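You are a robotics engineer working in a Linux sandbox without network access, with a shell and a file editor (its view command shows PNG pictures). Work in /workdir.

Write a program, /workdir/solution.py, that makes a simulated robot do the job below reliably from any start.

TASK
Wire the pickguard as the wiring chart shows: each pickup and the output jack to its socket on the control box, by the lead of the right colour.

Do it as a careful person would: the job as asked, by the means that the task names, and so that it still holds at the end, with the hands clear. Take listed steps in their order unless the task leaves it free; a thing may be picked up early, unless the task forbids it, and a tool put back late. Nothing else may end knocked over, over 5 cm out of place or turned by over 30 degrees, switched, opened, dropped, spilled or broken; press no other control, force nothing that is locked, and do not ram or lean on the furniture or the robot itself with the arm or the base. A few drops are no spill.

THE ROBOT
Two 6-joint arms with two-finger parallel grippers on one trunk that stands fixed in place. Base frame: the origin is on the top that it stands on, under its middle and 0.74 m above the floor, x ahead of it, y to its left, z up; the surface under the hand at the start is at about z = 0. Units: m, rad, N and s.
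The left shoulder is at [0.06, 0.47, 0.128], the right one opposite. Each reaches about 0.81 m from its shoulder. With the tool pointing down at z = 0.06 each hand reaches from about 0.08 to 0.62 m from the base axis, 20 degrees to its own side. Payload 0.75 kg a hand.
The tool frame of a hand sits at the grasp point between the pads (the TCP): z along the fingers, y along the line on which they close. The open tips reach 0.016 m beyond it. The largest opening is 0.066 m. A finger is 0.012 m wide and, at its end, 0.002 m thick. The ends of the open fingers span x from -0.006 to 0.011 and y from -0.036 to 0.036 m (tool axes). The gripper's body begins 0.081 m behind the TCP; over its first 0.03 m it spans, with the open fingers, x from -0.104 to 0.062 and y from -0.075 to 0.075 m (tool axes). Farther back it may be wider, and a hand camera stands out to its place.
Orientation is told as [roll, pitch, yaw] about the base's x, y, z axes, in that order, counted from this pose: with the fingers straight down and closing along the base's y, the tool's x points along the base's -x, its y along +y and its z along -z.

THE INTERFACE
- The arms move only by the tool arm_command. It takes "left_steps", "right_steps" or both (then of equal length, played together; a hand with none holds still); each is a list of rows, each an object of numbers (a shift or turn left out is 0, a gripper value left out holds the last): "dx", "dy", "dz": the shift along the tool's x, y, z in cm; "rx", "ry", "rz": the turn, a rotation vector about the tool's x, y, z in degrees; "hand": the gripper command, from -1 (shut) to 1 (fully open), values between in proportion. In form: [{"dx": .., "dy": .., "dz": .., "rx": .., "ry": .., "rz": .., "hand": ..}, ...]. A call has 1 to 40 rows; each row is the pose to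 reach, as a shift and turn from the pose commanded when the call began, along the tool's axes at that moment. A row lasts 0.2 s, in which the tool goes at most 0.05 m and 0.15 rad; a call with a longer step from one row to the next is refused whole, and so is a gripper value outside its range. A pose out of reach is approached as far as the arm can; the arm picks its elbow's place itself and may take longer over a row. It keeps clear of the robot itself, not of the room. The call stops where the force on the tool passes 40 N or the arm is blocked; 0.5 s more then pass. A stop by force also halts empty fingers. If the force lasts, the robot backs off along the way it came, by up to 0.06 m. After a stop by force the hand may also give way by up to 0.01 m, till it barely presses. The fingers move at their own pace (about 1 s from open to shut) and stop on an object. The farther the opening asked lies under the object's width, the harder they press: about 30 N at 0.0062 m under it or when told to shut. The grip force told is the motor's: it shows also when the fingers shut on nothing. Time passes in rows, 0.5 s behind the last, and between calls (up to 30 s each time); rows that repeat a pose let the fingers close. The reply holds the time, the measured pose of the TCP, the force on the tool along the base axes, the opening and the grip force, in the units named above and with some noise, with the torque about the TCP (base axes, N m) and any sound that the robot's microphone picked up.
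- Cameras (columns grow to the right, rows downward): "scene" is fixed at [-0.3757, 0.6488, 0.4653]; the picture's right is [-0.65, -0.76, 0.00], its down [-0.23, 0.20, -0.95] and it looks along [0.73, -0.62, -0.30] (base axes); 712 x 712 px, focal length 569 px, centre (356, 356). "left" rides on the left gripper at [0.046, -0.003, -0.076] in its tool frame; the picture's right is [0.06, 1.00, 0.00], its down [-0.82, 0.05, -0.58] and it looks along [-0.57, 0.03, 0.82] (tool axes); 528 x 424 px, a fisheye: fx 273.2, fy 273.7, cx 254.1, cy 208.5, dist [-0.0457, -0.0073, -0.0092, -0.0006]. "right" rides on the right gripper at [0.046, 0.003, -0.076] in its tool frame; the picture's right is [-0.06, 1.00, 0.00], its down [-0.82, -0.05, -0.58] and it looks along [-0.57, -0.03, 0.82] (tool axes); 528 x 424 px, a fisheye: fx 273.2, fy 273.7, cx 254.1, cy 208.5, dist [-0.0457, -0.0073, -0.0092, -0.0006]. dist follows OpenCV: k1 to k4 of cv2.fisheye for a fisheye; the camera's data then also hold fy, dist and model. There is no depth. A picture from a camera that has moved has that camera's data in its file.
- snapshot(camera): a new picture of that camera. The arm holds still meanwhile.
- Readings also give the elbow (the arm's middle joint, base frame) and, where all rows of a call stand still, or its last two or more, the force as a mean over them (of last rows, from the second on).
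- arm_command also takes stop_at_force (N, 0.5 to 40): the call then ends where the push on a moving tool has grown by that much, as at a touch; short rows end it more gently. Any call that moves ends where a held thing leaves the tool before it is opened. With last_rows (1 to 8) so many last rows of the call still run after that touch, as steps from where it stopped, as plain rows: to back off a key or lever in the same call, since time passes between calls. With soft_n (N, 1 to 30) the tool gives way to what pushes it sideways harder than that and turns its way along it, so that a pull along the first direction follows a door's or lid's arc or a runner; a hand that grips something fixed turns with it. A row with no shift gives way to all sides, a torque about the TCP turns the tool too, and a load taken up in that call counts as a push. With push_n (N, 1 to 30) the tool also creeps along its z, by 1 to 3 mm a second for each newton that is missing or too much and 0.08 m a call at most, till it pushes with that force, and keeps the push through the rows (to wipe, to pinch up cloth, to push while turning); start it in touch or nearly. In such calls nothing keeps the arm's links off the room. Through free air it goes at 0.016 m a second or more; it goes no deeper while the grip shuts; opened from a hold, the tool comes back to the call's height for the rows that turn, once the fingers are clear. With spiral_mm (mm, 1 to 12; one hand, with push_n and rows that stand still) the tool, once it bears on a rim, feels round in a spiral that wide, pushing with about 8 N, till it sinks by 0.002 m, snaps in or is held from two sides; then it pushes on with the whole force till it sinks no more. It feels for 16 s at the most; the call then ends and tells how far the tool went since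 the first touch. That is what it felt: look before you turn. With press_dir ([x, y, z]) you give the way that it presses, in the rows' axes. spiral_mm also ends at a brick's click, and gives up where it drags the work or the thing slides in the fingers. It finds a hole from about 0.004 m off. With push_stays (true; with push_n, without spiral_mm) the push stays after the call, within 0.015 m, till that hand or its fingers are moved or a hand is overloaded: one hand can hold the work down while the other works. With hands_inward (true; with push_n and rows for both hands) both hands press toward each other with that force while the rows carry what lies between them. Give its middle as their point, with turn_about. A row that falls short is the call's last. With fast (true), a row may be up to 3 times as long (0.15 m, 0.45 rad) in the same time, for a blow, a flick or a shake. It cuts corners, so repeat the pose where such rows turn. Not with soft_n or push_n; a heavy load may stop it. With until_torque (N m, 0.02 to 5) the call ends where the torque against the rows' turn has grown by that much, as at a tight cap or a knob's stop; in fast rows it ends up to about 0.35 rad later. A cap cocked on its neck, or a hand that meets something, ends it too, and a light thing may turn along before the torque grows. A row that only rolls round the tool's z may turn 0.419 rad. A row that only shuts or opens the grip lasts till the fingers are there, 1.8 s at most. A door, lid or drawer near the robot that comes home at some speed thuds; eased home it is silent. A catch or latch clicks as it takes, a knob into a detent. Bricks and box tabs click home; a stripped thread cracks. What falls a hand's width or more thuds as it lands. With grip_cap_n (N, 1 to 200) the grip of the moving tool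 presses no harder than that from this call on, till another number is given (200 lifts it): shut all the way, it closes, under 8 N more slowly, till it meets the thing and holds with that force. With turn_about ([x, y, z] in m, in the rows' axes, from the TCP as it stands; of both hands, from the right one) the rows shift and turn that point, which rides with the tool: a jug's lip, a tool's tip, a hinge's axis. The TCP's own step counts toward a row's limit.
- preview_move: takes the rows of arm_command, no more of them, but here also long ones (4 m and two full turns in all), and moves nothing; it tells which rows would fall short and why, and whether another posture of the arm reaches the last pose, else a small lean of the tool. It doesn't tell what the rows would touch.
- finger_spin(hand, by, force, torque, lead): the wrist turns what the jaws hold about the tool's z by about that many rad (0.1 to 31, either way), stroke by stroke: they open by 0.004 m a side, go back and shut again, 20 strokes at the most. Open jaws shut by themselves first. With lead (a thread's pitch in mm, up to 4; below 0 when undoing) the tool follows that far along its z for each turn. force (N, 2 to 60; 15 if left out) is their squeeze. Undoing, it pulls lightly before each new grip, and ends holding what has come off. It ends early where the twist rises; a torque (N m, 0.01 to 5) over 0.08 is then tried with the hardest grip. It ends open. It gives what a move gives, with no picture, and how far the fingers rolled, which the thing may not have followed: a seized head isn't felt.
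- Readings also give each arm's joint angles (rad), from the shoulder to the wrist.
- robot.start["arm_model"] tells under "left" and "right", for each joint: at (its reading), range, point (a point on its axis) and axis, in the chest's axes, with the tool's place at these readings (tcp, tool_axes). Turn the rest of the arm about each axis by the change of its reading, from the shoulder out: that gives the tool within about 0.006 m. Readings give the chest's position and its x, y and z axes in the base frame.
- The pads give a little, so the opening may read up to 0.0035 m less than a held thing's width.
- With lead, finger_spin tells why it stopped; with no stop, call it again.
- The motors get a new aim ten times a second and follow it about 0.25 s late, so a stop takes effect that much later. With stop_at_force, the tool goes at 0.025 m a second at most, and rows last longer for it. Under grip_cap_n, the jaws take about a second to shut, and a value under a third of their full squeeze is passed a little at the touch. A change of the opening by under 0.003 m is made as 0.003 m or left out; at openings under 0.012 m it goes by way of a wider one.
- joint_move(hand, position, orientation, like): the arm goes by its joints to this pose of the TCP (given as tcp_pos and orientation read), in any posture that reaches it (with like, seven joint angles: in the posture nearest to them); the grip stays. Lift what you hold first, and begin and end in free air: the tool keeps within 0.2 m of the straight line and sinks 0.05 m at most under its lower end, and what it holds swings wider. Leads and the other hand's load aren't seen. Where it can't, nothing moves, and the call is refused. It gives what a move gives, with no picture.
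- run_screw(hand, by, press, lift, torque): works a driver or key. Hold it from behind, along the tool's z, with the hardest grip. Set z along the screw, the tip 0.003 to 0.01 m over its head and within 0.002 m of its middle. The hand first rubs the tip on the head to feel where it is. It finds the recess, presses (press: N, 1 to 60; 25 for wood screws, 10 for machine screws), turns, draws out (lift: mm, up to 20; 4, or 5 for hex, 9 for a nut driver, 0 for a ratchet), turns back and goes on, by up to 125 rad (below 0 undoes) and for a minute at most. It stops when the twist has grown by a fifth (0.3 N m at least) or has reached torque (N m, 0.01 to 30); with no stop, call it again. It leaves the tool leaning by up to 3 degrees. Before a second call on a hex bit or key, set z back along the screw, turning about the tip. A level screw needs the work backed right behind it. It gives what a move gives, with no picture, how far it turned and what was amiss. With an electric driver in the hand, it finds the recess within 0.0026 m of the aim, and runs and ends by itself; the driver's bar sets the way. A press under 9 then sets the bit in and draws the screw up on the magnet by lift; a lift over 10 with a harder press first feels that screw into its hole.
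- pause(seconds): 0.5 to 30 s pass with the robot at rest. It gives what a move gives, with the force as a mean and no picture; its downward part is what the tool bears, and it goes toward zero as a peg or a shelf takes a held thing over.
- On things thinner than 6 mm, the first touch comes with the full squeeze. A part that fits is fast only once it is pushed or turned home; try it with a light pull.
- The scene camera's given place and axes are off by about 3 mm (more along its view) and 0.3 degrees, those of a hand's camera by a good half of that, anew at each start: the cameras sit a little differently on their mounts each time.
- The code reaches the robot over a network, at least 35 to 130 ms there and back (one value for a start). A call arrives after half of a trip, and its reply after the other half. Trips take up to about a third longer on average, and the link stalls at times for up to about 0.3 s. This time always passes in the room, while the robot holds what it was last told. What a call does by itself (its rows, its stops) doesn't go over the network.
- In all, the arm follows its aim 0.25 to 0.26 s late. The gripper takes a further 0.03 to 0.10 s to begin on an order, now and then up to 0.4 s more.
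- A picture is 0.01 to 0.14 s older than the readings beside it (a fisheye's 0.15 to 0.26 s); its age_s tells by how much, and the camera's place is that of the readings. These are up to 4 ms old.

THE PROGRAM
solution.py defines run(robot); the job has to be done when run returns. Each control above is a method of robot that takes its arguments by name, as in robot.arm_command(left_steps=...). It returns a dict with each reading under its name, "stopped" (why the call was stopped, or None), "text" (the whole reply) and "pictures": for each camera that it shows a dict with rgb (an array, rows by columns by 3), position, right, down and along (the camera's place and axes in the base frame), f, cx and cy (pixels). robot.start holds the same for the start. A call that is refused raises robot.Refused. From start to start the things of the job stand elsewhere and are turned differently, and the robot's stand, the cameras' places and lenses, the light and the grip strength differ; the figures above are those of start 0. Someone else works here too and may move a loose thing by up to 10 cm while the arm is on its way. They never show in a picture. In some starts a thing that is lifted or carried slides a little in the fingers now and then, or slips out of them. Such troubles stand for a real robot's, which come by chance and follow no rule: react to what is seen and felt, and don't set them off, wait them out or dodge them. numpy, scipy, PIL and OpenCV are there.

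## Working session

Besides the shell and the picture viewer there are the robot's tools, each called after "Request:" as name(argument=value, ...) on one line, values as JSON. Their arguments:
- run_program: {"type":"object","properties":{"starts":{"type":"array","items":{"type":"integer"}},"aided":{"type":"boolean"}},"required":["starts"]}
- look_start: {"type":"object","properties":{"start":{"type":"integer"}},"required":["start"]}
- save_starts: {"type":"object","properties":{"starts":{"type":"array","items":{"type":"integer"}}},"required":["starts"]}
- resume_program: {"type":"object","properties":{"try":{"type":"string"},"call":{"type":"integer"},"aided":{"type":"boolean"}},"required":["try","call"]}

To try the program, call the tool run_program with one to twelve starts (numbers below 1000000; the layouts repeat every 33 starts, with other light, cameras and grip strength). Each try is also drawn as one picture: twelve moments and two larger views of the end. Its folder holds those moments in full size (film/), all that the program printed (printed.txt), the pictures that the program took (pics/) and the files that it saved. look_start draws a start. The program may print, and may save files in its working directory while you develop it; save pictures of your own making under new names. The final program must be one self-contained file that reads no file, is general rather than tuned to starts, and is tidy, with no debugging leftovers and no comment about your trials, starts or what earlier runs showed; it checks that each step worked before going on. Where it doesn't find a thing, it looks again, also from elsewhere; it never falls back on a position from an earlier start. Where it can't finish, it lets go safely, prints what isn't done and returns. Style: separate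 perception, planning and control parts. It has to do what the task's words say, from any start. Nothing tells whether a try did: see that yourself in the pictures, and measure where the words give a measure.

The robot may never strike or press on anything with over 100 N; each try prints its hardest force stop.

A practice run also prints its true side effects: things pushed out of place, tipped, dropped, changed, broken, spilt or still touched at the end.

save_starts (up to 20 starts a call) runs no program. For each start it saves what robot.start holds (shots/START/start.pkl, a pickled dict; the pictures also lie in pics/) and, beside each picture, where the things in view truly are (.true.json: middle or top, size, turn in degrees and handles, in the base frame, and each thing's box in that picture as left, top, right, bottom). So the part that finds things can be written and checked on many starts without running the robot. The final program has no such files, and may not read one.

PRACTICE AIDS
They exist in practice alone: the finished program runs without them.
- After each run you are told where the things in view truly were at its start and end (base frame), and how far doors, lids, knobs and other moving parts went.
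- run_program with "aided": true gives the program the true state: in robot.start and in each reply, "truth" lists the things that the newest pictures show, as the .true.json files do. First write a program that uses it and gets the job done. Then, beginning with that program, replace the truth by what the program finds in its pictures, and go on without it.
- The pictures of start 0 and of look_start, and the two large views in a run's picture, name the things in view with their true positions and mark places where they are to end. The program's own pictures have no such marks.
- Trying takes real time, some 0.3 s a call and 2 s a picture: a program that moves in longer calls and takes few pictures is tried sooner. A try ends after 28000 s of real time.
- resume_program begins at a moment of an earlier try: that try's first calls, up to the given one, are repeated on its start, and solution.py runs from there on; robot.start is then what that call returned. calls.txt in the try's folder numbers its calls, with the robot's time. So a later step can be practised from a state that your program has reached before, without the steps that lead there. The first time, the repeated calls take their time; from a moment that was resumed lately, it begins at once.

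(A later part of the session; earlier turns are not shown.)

View /workdir/v/m.png

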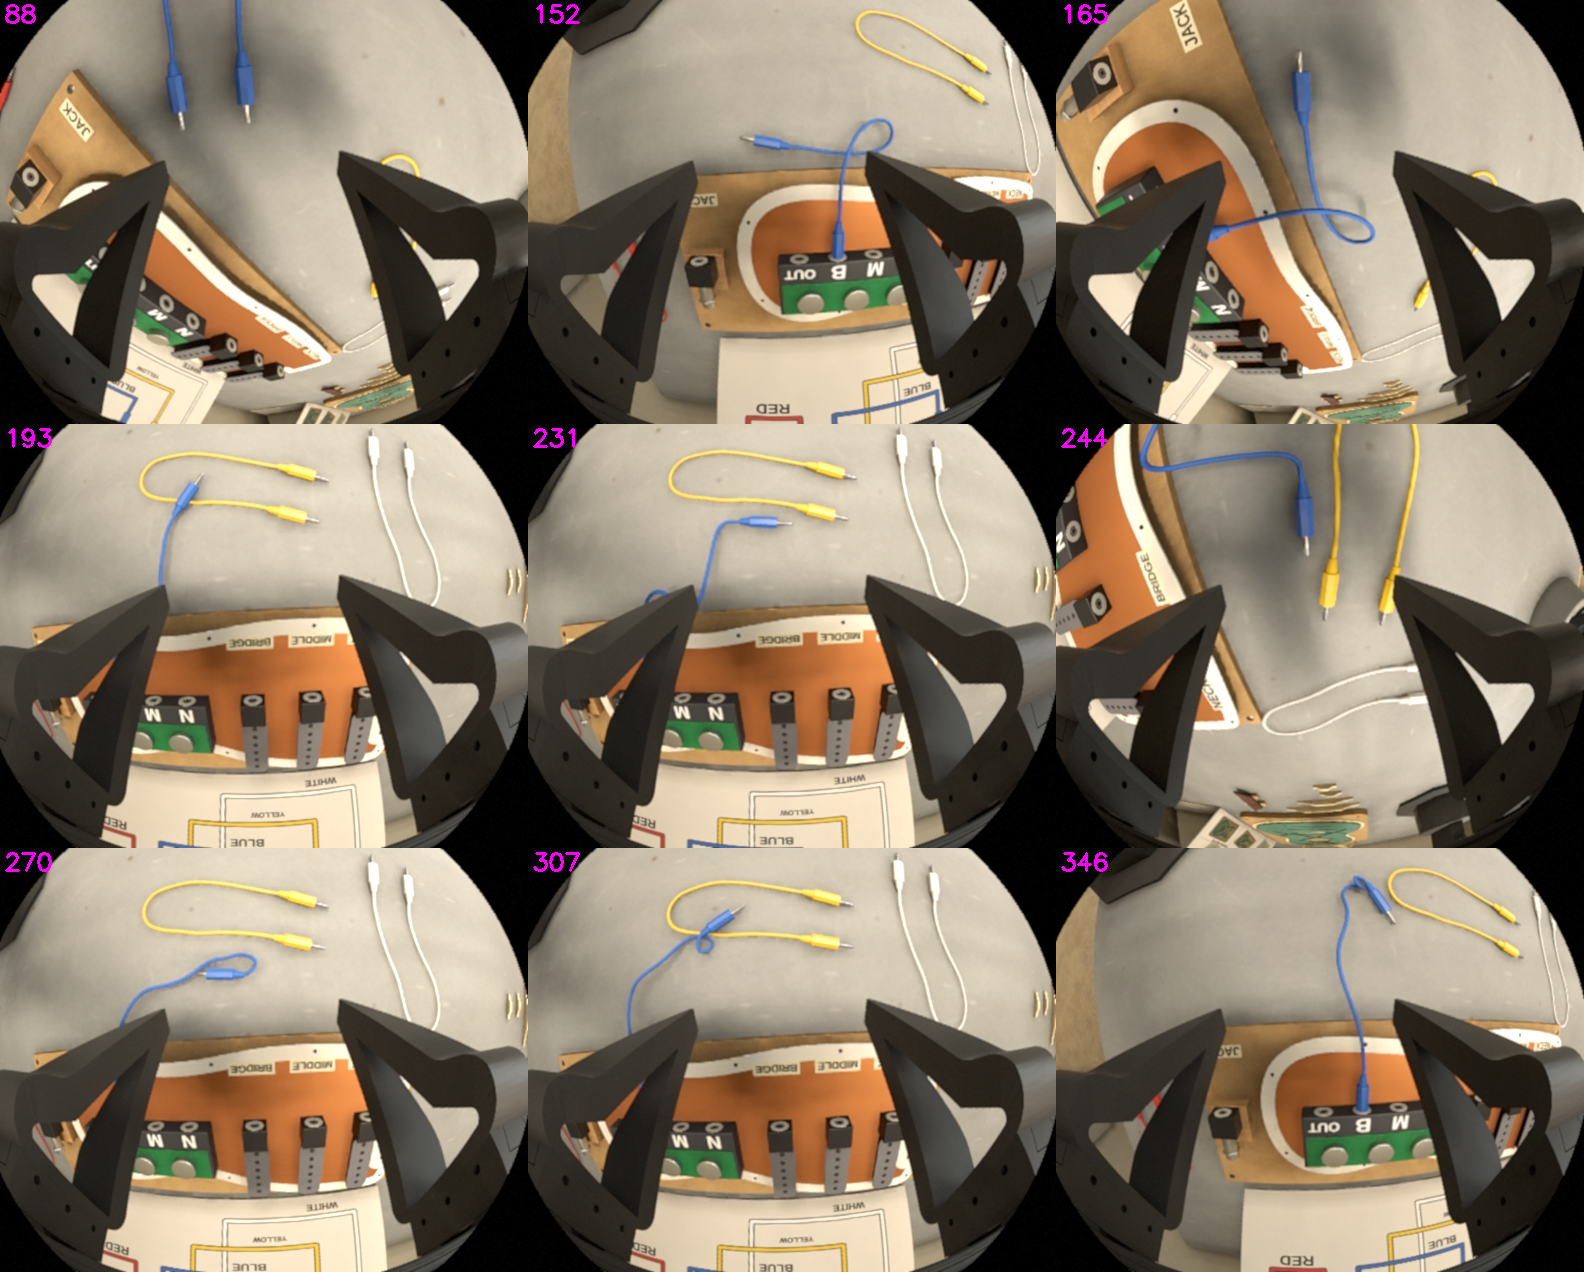

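```bash
cd /workdir && wc -l src/*.py && cat src/e_task.py
```

```text
   92 src/a_geom.py
  202 src/b_board.py
  276 src/b_plug.py
   57 src/b_qheld.py
  131 src/b_view.py
  304 src/c_plan.py
  226 src/d_arm.py
  527 src/e_task.py
 1815 total


# ============================================================================
# Control: the job
# ============================================================================

# What the gripper reads on a plug's body, on a body with a cord beside it, and on a cord, which sinks into the pads.
ON_BODY, ON_BODY_AND_CORD, ON_CORD = (0.0075, 0.0105), (0.0075, 0.0135), (-0.001, 0.004)
PIN_LENGTH = PIN_TIP - BODY_HALF
# The gap up to which a plug counts as home: after a click alone, and after it was taken anew and pushed again.
CLICKED_GAP, HOME_GAP = 0.0006, 0.002
FOREMOST_GRIP = 0.0045  # ahead of the body's middle; fingers farther ahead meet the socket before the plug is home
HOLE_REACH = 0.0023     # how far off its middle a hole still takes the pin
RELEASE_OPENING = 0.02
ATTEMPTS, ROUNDS = 10, 3
# Tries at a socket: whether the plug is taken to be tilted in the fingers, and the aim left of and above the hole.
AIMS = [(True, (0, 0)), (False, (0, 0)), (True, (0, -0.0017)), (True, (0, 0.0017)), (False, (0.0015, 0)),
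        (False, (-0.0015, 0))]


class Seat:
    """What was heard, seen and done at a socket since its plug went in."""

    def __init__(self, clicked=False, hindered=True):
        self.clicked = clicked
        self.hindered = hindered    # whether the fingers may have kept the plug from going all the way
        self.pushes = 0             # after the plug was taken anew
        self.pinching = False       # whether another cord is caught between plug and socket

    @property
    def allowed_gap(self):
        """The gap up to which the plug counts as home; one that never clicked is first pushed a few more times."""
        if self.pushes >= (1 if self.clicked else 3):
            return HOME_GAP
        return CLICKED_GAP if self.clicked and not self.hindered else -np.inf


class Job:
    def __init__(self, robot):
        self.robot = robot
        self.hands = {side: Hand(robot.start, side) for side in ("right", "left")}
        self.arms = {side: Arm(robot, hand) for side, hand in self.hands.items()}
        self.survey = Survey(list(self.hands.values()), (*BOARD_SEARCH[0][:2], 0.0))
        self.board = self.survey.board
        self.filled = set()     # sockets that have a plug in them
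        self.seats = {socket: Seat() for socket in SOCKETS}
        self.unplugged = []     # sockets whose plug was pulled out again
        self.seen = {colour: [] for colour in COLOURS}
        self.tried = []         # grasps
        self.misses = 0         # grasps in a row that got no plug
        self.parked = set()

    # ---- arms

    def use(self, side):
        """An arm, with the other one out of its way."""
        for other in self.arms:
            if other != side:
                self.park(other)
        self.parked.discard(side)
        return self.arms[side]

    def park(self, side):
        if side not in self.parked:
            self.arms[side].park()
            self.parked.add(side)

    def view_from(self, side, position, angles):
        """A view from a hand pose; None if the arm can't get there."""
        arm = self.use(side)
        try:
            arm.go(position, np.array(angles, float), opening=FULL_OPENING)
        except Unreachable:
            return None
        return arm.look()

    # ---- finding things

    def locate_board(self):
        """Find the board and learn the hands' errors from it; gives whether that worked."""
        for position in BOARD_SEARCH:
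            view = self.view_from("right", position, (0, 0, 0))
            if view is not None and self.survey.add(view):
                break
        else:
            return False
        for side, poses in SURVEY_POSES.items():
            for position, angles in poses:
                view = self.view_from(side, self.board.to_base(position), np.add(angles, UP * self.board.pose[2]))
                if view is not None:
                    self.survey.add(view)
            counts = self.survey.refine()
            #D note('survey', side, np.array(counts), self.board.pose * 1000, self.hands[side].errors * 1000)
        #D keep(self)
        views = [view for view, _ in self.survey.views]
        for colour in COLOURS:
            self.seen[colour] = distinct([plug for view in views for plug in self.find(find_plugs, view, colour)
                                          if plug.score > 0.75])
        return sum(count > 60 and view.hand.side == "right" for count, view in zip(counts, views)) >= 5

    def sighting(self, view, colour):
        return Sighting(view, colour, self.board, [plug_in_socket(self.board, socket) for socket in self.filled])

    def find(self, finder, view, colour):
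        """The loose plugs or the cords of a colour that a view shows on this part of the bench."""
        return [thing for thing in finder(self.sighting(view, colour), self.board)
                if within(thing.centre[0], (0.05, 0.65)) and within(self.board.to_local(thing.centre)[1], (-0.43, 0.5))
                and not is_plugged_in(thing, self.board, WIRING[colour])]

    def last_seen(self, colour):
        return self.seen[colour][0].centre if self.seen[colour] else self.board.socket(WIRING[colour][0]) - [0.15, 0, 0]

    def search(self, colour):
        """The loose plugs of a lead, looked for first where they were seen last."""
        wanted, plugs = sum(socket not in self.filled for socket in WIRING[colour]), []
        for count, lookout in enumerate(lookouts_near(self.last_seen(colour))):
            view = self.view_from(*lookout)
            if view is not None:
                plugs = distinct(plugs + self.find(find_plugs, view, colour))
            clear = [plug for plug in plugs if plug.score > 0.75]
            if len(clear) >= (wanted if count < 6 else 1) and self.misses % 4 != 3:
                break
        self.seen[colour] = (clear if len(clear) >= wanted else plugs)[:wanted + 2]
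        #D note('search', colour, [show(p) for p in plugs[:3]])
        return self.seen[colour]

    def views_over(self, grasp):
        """Close views of a grasp's place from both sides and from above, as far as the arm can get there."""
        angles, views = (0, grasp.lean, grasp.angles[2]), []
        for sideways in (0.045, -0.045, 0.0):
            for part in (1.0, 0.5):
                position = grasp.plug.centre + hand_axes(angles) @ [0.02 * part, sideways * part, 0.085]
                view = self.view_from(grasp.side, position, angles)
                if view is not None:
                    views.append(view)
                    break
        return views

    def inspect(self, grasp, colour):
        """Look closely at a grasp's plug; gives it and the last sighting, or None."""
        sightings = [self.sighting(view, colour) for view in self.views_over(grasp)]
        if not sightings:
            return None
        starts = [grasp.plug] + nearest(find_plugs(sightings[-1], self.board), grasp.plug.centre, 0.025)[:1]
        plug = max((fit_plug(sightings, start) for start in starts), key=lambda plug: plug.score)
        #D note('inspect', len(sightings), show(plug), truth(colour, plug))
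        return (settled(plug, self.board), sightings[-1]) if plug.score > 0.6 else None

    def inspect_cord(self, grasp, colour):
        """The same for a stretch of cord. One that stands high off the table seems to lie elsewhere in each view."""
        views, rough = self.views_over(grasp), grasp.plug
        near = [cord for view in views for cord in nearest(self.find(find_cords, view, colour), rough.centre, 0.02)[:1]]
        #D note('cord views', len(views), [round(np.cross(rough.axis, cord.centre - rough.centre)[2] * 1000, 1) for cord in near])
        if len(near) < 2 or np.ptp([np.cross(rough.axis, cord.centre)[2] for cord in near]) > 0.011:
            return None
        yaw = rough.yaw + wrap(2 * (near[-1].yaw - rough.yaw)) / 2
        return Plug(near[-1].centre, yaw, 0.0), self.sighting(views[-1], colour)

    def gap_at(self, socket, colour):
        """Look at a socket: how far its plug is from home, or None if it has none."""
        clearness, gap, cord = 0.0, None, 0.0
        for pose in socket_views(self.board, socket):
            view = self.view_from(*pose)
            if view is not None:
                clearness, gap = max((clearness, gap), measure_gap(view, colour, self.board, socket),
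                                     key=lambda result: result[0])
                cord = max(cord, cord_at_socket(view, colour, self.board, socket))
                #D note('cord', socket, cord)
            if clearness > 0.75:
                break
        if clearness < 0.45:
            self.filled.discard(socket)
            return None
        self.filled.add(socket)
        self.seats[socket].pinching = cord > 0.6 and gap > 0
        return gap

    # ---- taking and laying down

    def planner(self, colour):
        others = [plug for plugs in self.seen.values() for plug in plugs]
        return LeadPlanner(self.hands, self.board, colour, self.filled, others)

    def approach(self, grasp):
        """The way to a grasp; None if there is none."""
        arm, position, angles = self.use(grasp.side), grasp.position, grasp.angles
        above = position + 0.05 * hand_axes(angles)[:, 2]
        margin = 0.008 * heading(bearing(arm.hand, above)[0]) + 0.003 * UP
        return arm.route(*lifted(arm.hand, above, angles, above[2]), (position, angles), (position - margin, angles))

    def choose_grasp(self, colour):
        """The best grasp on a loose plug of a lead, after a close look; None if there is none."""
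        plugs, inspected, best = self.search(colour), {}, None
        options = self.planner(colour).plug_grasps(plugs, self.tried)
        while options and (best is None or options[0].cost < best.cost):
            grasp = options.pop(0)
            key = grasp.plug, grasp.side
            if inspected.get(key, True) is None or self.approach(grasp) is None:
                continue
            if key not in inspected:
                inspected[key] = self.inspect(grasp, colour)
            if inspected[key] is None:
                continue
            plug, sighting = inspected[key]
            if abs(wrap(plug.yaw - grasp.plug.yaw)) > 0.6:
                # The plug lies otherwise than it seemed to from afar, so its grasps are planned anew.
                inspected[key], inspected[plug, grasp.side] = None, (plug, sighting)
                options += [new for new in self.planner(colour).plug_grasps([plug], self.tried)
                            if new.side == grasp.side]
                options.sort(key=lambda option: option.cost)
                continue
            grasp.plug = plug
            grasp.fit_fingers(sighting, self.board)
            #D note('grasp', grasp.side, grasp.backwards, grasp.lean, grasp.angles, grasp.along, grasp.opening, grasp.aside, grasp.crowded, 'cost %.2f blocked %.2f' % (grasp.cost, grasp.blocked))
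            grasp.cost += 15 * max(grasp.blocked - 0.01, 0)
            if (grasp.blocked < 1 or grasp.set_to_rake(self.board)) and (best is None or grasp.cost < best.cost):
                best = grasp
        return best

    def pick(self, grasp, widths):
        """Carry out a grasp and lift what the fingers got; gives the plug in the hand frame, or None."""
        self.tried.append(grasp)
        arm, angles, position, stations = self.arms[grasp.side], grasp.angles, grasp.position, self.approach(grasp)
        if stations is None:
            return None
        up, level = hand_axes(angles)[:, 2], grasp.plug.pitch == 0
        arm.move(*stations, opening=grasp.opening)
        arm.touch_down(position, angles, 0.005 if level else 0.0)
        x, _, z = (grasp.plug.centre - arm.position) @ hand_axes(arm.angles)
        if level and z > -GRIP_DEPTH - 0.0025:
            z = -GRIP_DEPTH
        held = Plug((x, 0, z), 0.0, grasp.plug.pitch - arm.angles[1])
        #D note('down', (grasp.plug.centre - arm.position) @ hand_axes(arm.angles) * 1000, arm.reply[arm.side + '_force'])
        if (arm.position - position) @ up < 0.005:
            if grasp.crowded and level:
                arm.rise_to(min(arm.position[2], position[2] + 0.001) + 2 * CORD_RADIUS)
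            arm.grip(0.0)
        elif grasp.aside:
            # A finger found no room between the plug and what lies beside it, so it rakes the plug away from that.
            away = np.sign(grasp.aside) * hand_axes(angles)[:, 1]
            arm.play(arm.path([(position + far * away + 0.003 * up, angles) for far in (0.004, 0.02)], 0.003))
            #D note('raked', (arm.position - position) @ hand_axes(angles) * 1000, arm.reply[arm.side + '_force'])
        #D note('shut', arm.width, show(held))
        start = arm.position
        if within(arm.width, widths):
            arm.play([arm.joints_for(start + 0.012 * up, angles, arm.q)])
        if (arm.position - start) @ up > 0.004 and within(arm.width, widths):
            return held
        arm.relax()
        arm.grip(grasp.opening)
        arm.draw_back()
        return None

    def carry_into_open(self, grasp):
        arm = self.arms[grasp.side]
        poses = sliding_poses(self.board, arm.position, arm.angles, grasp)
        if poses and arm.can_follow(poses):
            arm.move(*poses, step=0.01, tolerance=0.01)
        #D note('slid', len(poses), arm.position * 1000)
        arm.draw_back()
        pose = turning_pose(arm.hand, self.board, arm.position, arm.angles)
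        if pose is not None:
            with contextlib.suppress(Unreachable):
                arm.go(*pose, height=CARRY_HEIGHT)

    def lay_down(self, grasp):
        """Lay what a grasp holds at the best place that the arm can get to, else where it was; gives that place."""
        arm = self.arms[grasp.side]
        for _, position, angles in grasp.places[:60] + [(None, grasp.position + 0.003 * UP, grasp.angles)]:
            stations = arm.route(position, angles, height=CARRY_HEIGHT)
            if stations is not None:
                arm.move(*stations, tolerance=0.003)
                break
        #D note('laid', arm.position * 1000, arm.angles, arm.width)
        place = arm.position
        self.let_go(arm)
        return place

    @staticmethod
    def let_go(arm):
        arm.grip(RELEASE_OPENING)
        arm.draw_back()

    def tug(self, colour):
        """Pull a lead into the open by its cord, to free a plug that can't be taken where it lies."""
        stuck = self.last_seen(colour)
        views = [self.view_from(*lookout) for lookout in lookouts_near(stuck)[:3]]
        cords = distinct([cord for view in views if view is not None for cord in self.find(find_cords, view, colour)])
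        options = filter(self.approach, self.planner(colour).cord_grasps(cords, stuck, self.tried))
        #D note('tug', colour, stuck * 1000, len(cords))
        for grasp in itertools.islice(options, 6):
            inspected = self.inspect_cord(grasp, colour)
            if inspected is None:
                continue
            grasp.plug, sighting = inspected
            grasp.fit_fingers(sighting, self.board)
            #D note('cord', grasp.side, show(grasp.plug), grasp.blocked)
            if grasp.blocked < 0.2 and not grasp.crowded and self.pick(grasp, ON_CORD) is not None:
                self.lay_down(grasp)
                return

    # ---- plugging in

    def plug_in(self, expected, colour, socket):
        """Bring the held plug's pin into the socket and push it home; gives whether the pin went in."""
        arm, before = self.arms["right"], Line(self.board, socket, expected)
        clicks = arm.clicks
        arm.go(*before.pose(-0.035, 0.012), height=CARRY_HEIGHT)
        for tilted, aim in AIMS:
            arm.move(before.pose(-0.035), tolerance=0.003)
            held = find_held(arm.look(), colour, expected)
            #D note('held', colour, socket, arm.width, show(expected), show(held), 'hand', arm.position * 1000, truth(colour, Plug(arm.position, 0, 0)), 'aim', aim)
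            if not within(arm.width, ON_BODY):
                return False
            line = Line(self.board, socket, as_tilted(held, expected) if tilted else held, aim)
            if not arm.can_follow([line.pose(-0.022), line.pose(PIN_LENGTH)]):
                continue
            self.close_in(arm, line, hopping=is_spanned(socket, self.filled))
            if self.enter(arm, line):
                self.seats[socket] = Seat(arm.clicks > clicks, hindered=held.centre[0] < -FOREMOST_GRIP)
                self.let_go(arm)
                return True
        return False

    @staticmethod
    def close_in(arm, line, hopping):
        """Bring the pin near the socket: along the line, or in a hop, so as not to shove a cord ahead of the plug."""
        hop = [line.pose(-0.035, 0.045), line.pose(-0.012, 0.045), line.pose(-0.012, 0.008), line.pose(-0.012)]
        if hopping and arm.can_follow(hop):
            arm.play(arm.path(hop, 0.008))
        else:
            arm.play(arm.path([line.pose(-0.022)], 0.004))

    def enter(self, arm, line):
        """Try one line, again where the arm strays from it; backs off if the pin misses. Gives whether it went in."""
        for tries_left in reversed(range(4)):
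            self.glide(arm, line)
            #D note('glide', line.tip_of(arm) * 1000, 'aim (0, 0)', 'pitch %.2f' % line.angles[1])
            if tries_left and line.stray(arm) > 0.0014:
                continue
            lead = arm.aim - arm.q
            entered = self.push(arm, line, lead, (0.0, 8.0), 0.005)
            if entered:
                line.centre_on(arm)
                self.push(arm, line, lead, (6.0, 18.0), PIN_LENGTH + 0.003, rocking=6)
            #D note('pushed', entered, line.tip_of(arm) * 1000, snapped(arm), LAST_FORCE)
            strayed = line.stray(arm) > HOLE_REACH
            arm.relax()
            if entered:
                return True
            arm.move((arm.position - 0.012 * line.axis, arm.angles), step=0.004, tolerance=0.01)
            if not strayed:
                break
        return False

    @staticmethod
    def glide(arm, line):
        """Bring the pin up to the socket in ever shorter steps."""
        for depth in (-0.014, -0.008):
            arm.play(arm.path([line.pose(depth)], 0.004))
        for depth in (-0.005, -0.004, -0.003, -0.002):
            arm.play([arm.joints_for(*line.pose(depth), arm.q)])
            if depth > -0.004 and line.stray(arm) < 0.0008:
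                return

    @staticmethod
    def push(arm, line, lead, forces, deepest, rocking=0):
        """Push along a line, harder each time it sticks, till just after a click or to a depth; gives whether it did.

        A hard push bends the arm aside, and then the pin binds: it is steered back, so many times at the full force.
        """
        force, steering, clicks = forces[0], np.zeros(2), arm.clicks
        for _ in range(40):
            before, clicked = line.tip_of(arm)[0], arm.clicks > clicks
            pressing = arm.press(*line.pose(before + 0.002), lead, line.axes @ np.r_[force, steering], line.hole)
            tip = line.tip_of(arm)
            #D global LAST_FORCE; LAST_FORCE = force; note('  push', force, steering, tip * 1000, arm.reply['right_force'], arm.width, arm.reply.get('heard', ''))
            if clicked or tip[0] > deepest:
                return True
            if not pressing or arm.width < 0.002 or (tip[0] < 0.0015 and line.stray(arm) > HOLE_REACH):
                return False
            if tip[0] - before < 0.0007:
                rocking -= force >= forces[1]
                if rocking < 0:
                    return False
                if force >= 14:
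                    steering = np.clip(steering - 2500 * tip[1:], -6, 6)
                force = min(force + 2, forces[1])
        return False

    @staticmethod
    def pull(arm, line):
        """Pull a plug straight out of its socket, harder each time it sticks; gives whether it came."""
        force = 4.0
        while force <= 16 and line.tip_of(arm)[0] > -0.002 and within(arm.width, ON_BODY):
            before = line.tip_of(arm)[0]
            arm.press(*line.pose(before - 0.002), 0.0, -force * line.axis, line.hole)
            force += 2 * (before - line.tip_of(arm)[0] < 0.0007)
            #D note('  pull', force, line.tip_of(arm) * 1000, arm.reply['right_force'], arm.width, arm.reply.get('heard', ''))
        arm.relax()
        return line.tip_of(arm)[0] < 0 and within(arm.width, ON_BODY)

    def take_anew(self, socket, gap, held):
        """Take a plug that is in its socket, so as to hold it as given; gives its line and the joints' lead."""
        arm, line, depth = self.use("right"), Line(self.board, socket, held), PIN_LENGTH - gap
        arm.go(*line.pose(depth - 0.006, 0.03), opening=RELEASE_OPENING, height=CARRY_HEIGHT)
        arm.move(line.pose(depth - 0.006), tolerance=0.002)
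        for back in (0.003, 0.0):
            arm.play([arm.joints_for(*line.pose(depth - back), arm.q)])
        lead = arm.aim - arm.q
        arm.grip(0.0)
        #D note('regrip', held.centre[0] > 0, arm.width, line.tip_of(arm) * 1000)
        line.centre_on(arm)
        return line, lead

    def push_home(self, socket, gap, by_boot):
        """Take a plug that hangs in its socket, by its body or behind its shoulder, and push it home."""
        arm, seat = self.arms["right"], self.seats[socket]
        line, lead = self.take_anew(socket, gap, Plug((-BOOT_MIDDLE * by_boot, 0, -GRIP_DEPTH), 0.0, 0.0))
        clicks = arm.clicks
        self.push(arm, line, lead, (4.0, 20.0), PIN_LENGTH + 0.004, rocking=10)
        #D note('pushed', line.tip_of(arm) * 1000, snapped(arm), LAST_FORCE)
        seat.clicked |= arm.clicks > clicks
        seat.pushes += 1
        arm.relax()
        self.let_go(arm)

    def plug_in_anew(self, socket, colour, gap):
        """Pull a plug out to free the cord that it has caught, and plug it in again."""
        arm, held = self.arms["right"], Plug((0, 0, -GRIP_DEPTH), 0.0, 0.0)
        self.unplugged.append(socket)
        line, _ = self.take_anew(socket, gap, held)
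        self.seats[socket] = Seat()
        if not self.pull(arm, line):
            self.let_go(arm)
            return
        self.filled.discard(socket)
        arm.move(line.pose(-0.035), tolerance=0.01)
        grasp = Grasp("right", plug_in_socket(self.board, socket), False, 0, self.board.pose[2])
        grasp.places = self.planner(colour).resting_places(grasp, 0.0)
        self.deliver(grasp, held, socket, colour)

    # ---- the whole

    def fetch(self, socket, colour):
        """Take a loose plug, and either plug it in or lay it ready for that."""
        grasp, held = self.choose_grasp(colour), None
        if grasp is not None:
            # A plug with another cord beside it is first moved clear of that, but only twice in a row.
            grasp.crowded &= sum(other.crowded for other in self.tried[-2:]) < 2
            held = self.pick(grasp, ON_BODY_AND_CORD)
        if held is None:
            self.misses += 1
            if grasp is None or self.misses % 3 == 0:
                self.tug(colour)
            return
        self.misses = 0
        self.seen[colour] = [plug for plug in self.seen[colour]
                             if np.linalg.norm(plug.centre - grasp.plug.centre) > 0.02]
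        self.carry_into_open(grasp)
        self.deliver(grasp, held, socket, colour)

    def deliver(self, grasp, held, socket, colour):
        """Plug in what a grasp holds; lay it down if it isn't held ready for that, or doesn't go in."""
        arm = self.arms[grasp.side]
        if grasp.ready_to_insert and within(arm.width, ON_BODY):
            self.filled.add(socket)
            self.seats[socket] = Seat()
            with contextlib.suppress(Unreachable):
                if self.plug_in(held, colour, socket):
                    return
        place = self.lay_down(grasp) if within(arm.width, ON_BODY_AND_CORD) else arm.position
        self.seen[colour].insert(0, Plug(place, 0.0, 0.0))

    def advance(self, socket, colour, attempt):
        """Do what a socket needs next; gives whether its plug was seen to be home."""
        gap = self.gap_at(socket, colour) if socket in self.filled else None
        if gap is None:
            self.fetch(socket, colour)
        elif self.seats[socket].pinching and self.unplugged.count(socket) < 3:
            self.plug_in_anew(socket, colour, gap)
        elif gap < self.seats[socket].allowed_gap:
            return True
        else:
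            self.push_home(socket, gap, by_boot=attempt % 2 == 1)
        return False

    def is_home(self, socket, colour):
        gap = self.gap_at(socket, colour)
        return gap is not None and gap < HOME_GAP and not self.seats[socket].pinching

    def safely(self, step, *arguments):
        """Do a step; if an arm can't follow, leave whatever the hands hold and lift them clear."""
        try:
            return step(*arguments)
        except (Unreachable, self.robot.Refused):
            #D import traceback; note(traceback.format_exc())
            for side in self.arms.keys() - self.parked:
                with contextlib.suppress(Unreachable, self.robot.Refused):
                    self.let_go(self.arms[side])
                with contextlib.suppress(Unreachable, self.robot.Refused):
                    self.park(side)
            return None

    def do(self):
        """Do the job; gives what is left undone."""
        if not self.safely(self.locate_board):
            return ["the pickguard was not found"]
        undone = ends = [(socket, colour) for colour, sockets in WIRING.items() for socket in sockets]
        for _ in range(ROUNDS):
            for socket, colour in undone:
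                for attempt in range(ATTEMPTS):
                    if self.safely(self.advance, socket, colour, attempt):
                        break
            undone = [end for end in ends if not self.safely(self.is_home, *end)]
            if not undone:
                break
        return [f"the {colour} plug is not home in {socket}" for socket, colour in undone]


def run(robot):
    #D robot = spy(robot)
    job = Job(robot)
    undone = job.do()
    for side in job.arms:
        job.safely(job.park, side)
    print("Not done: " + "; ".join(undone) if undone else "All four leads are plugged in as the chart shows.")
```

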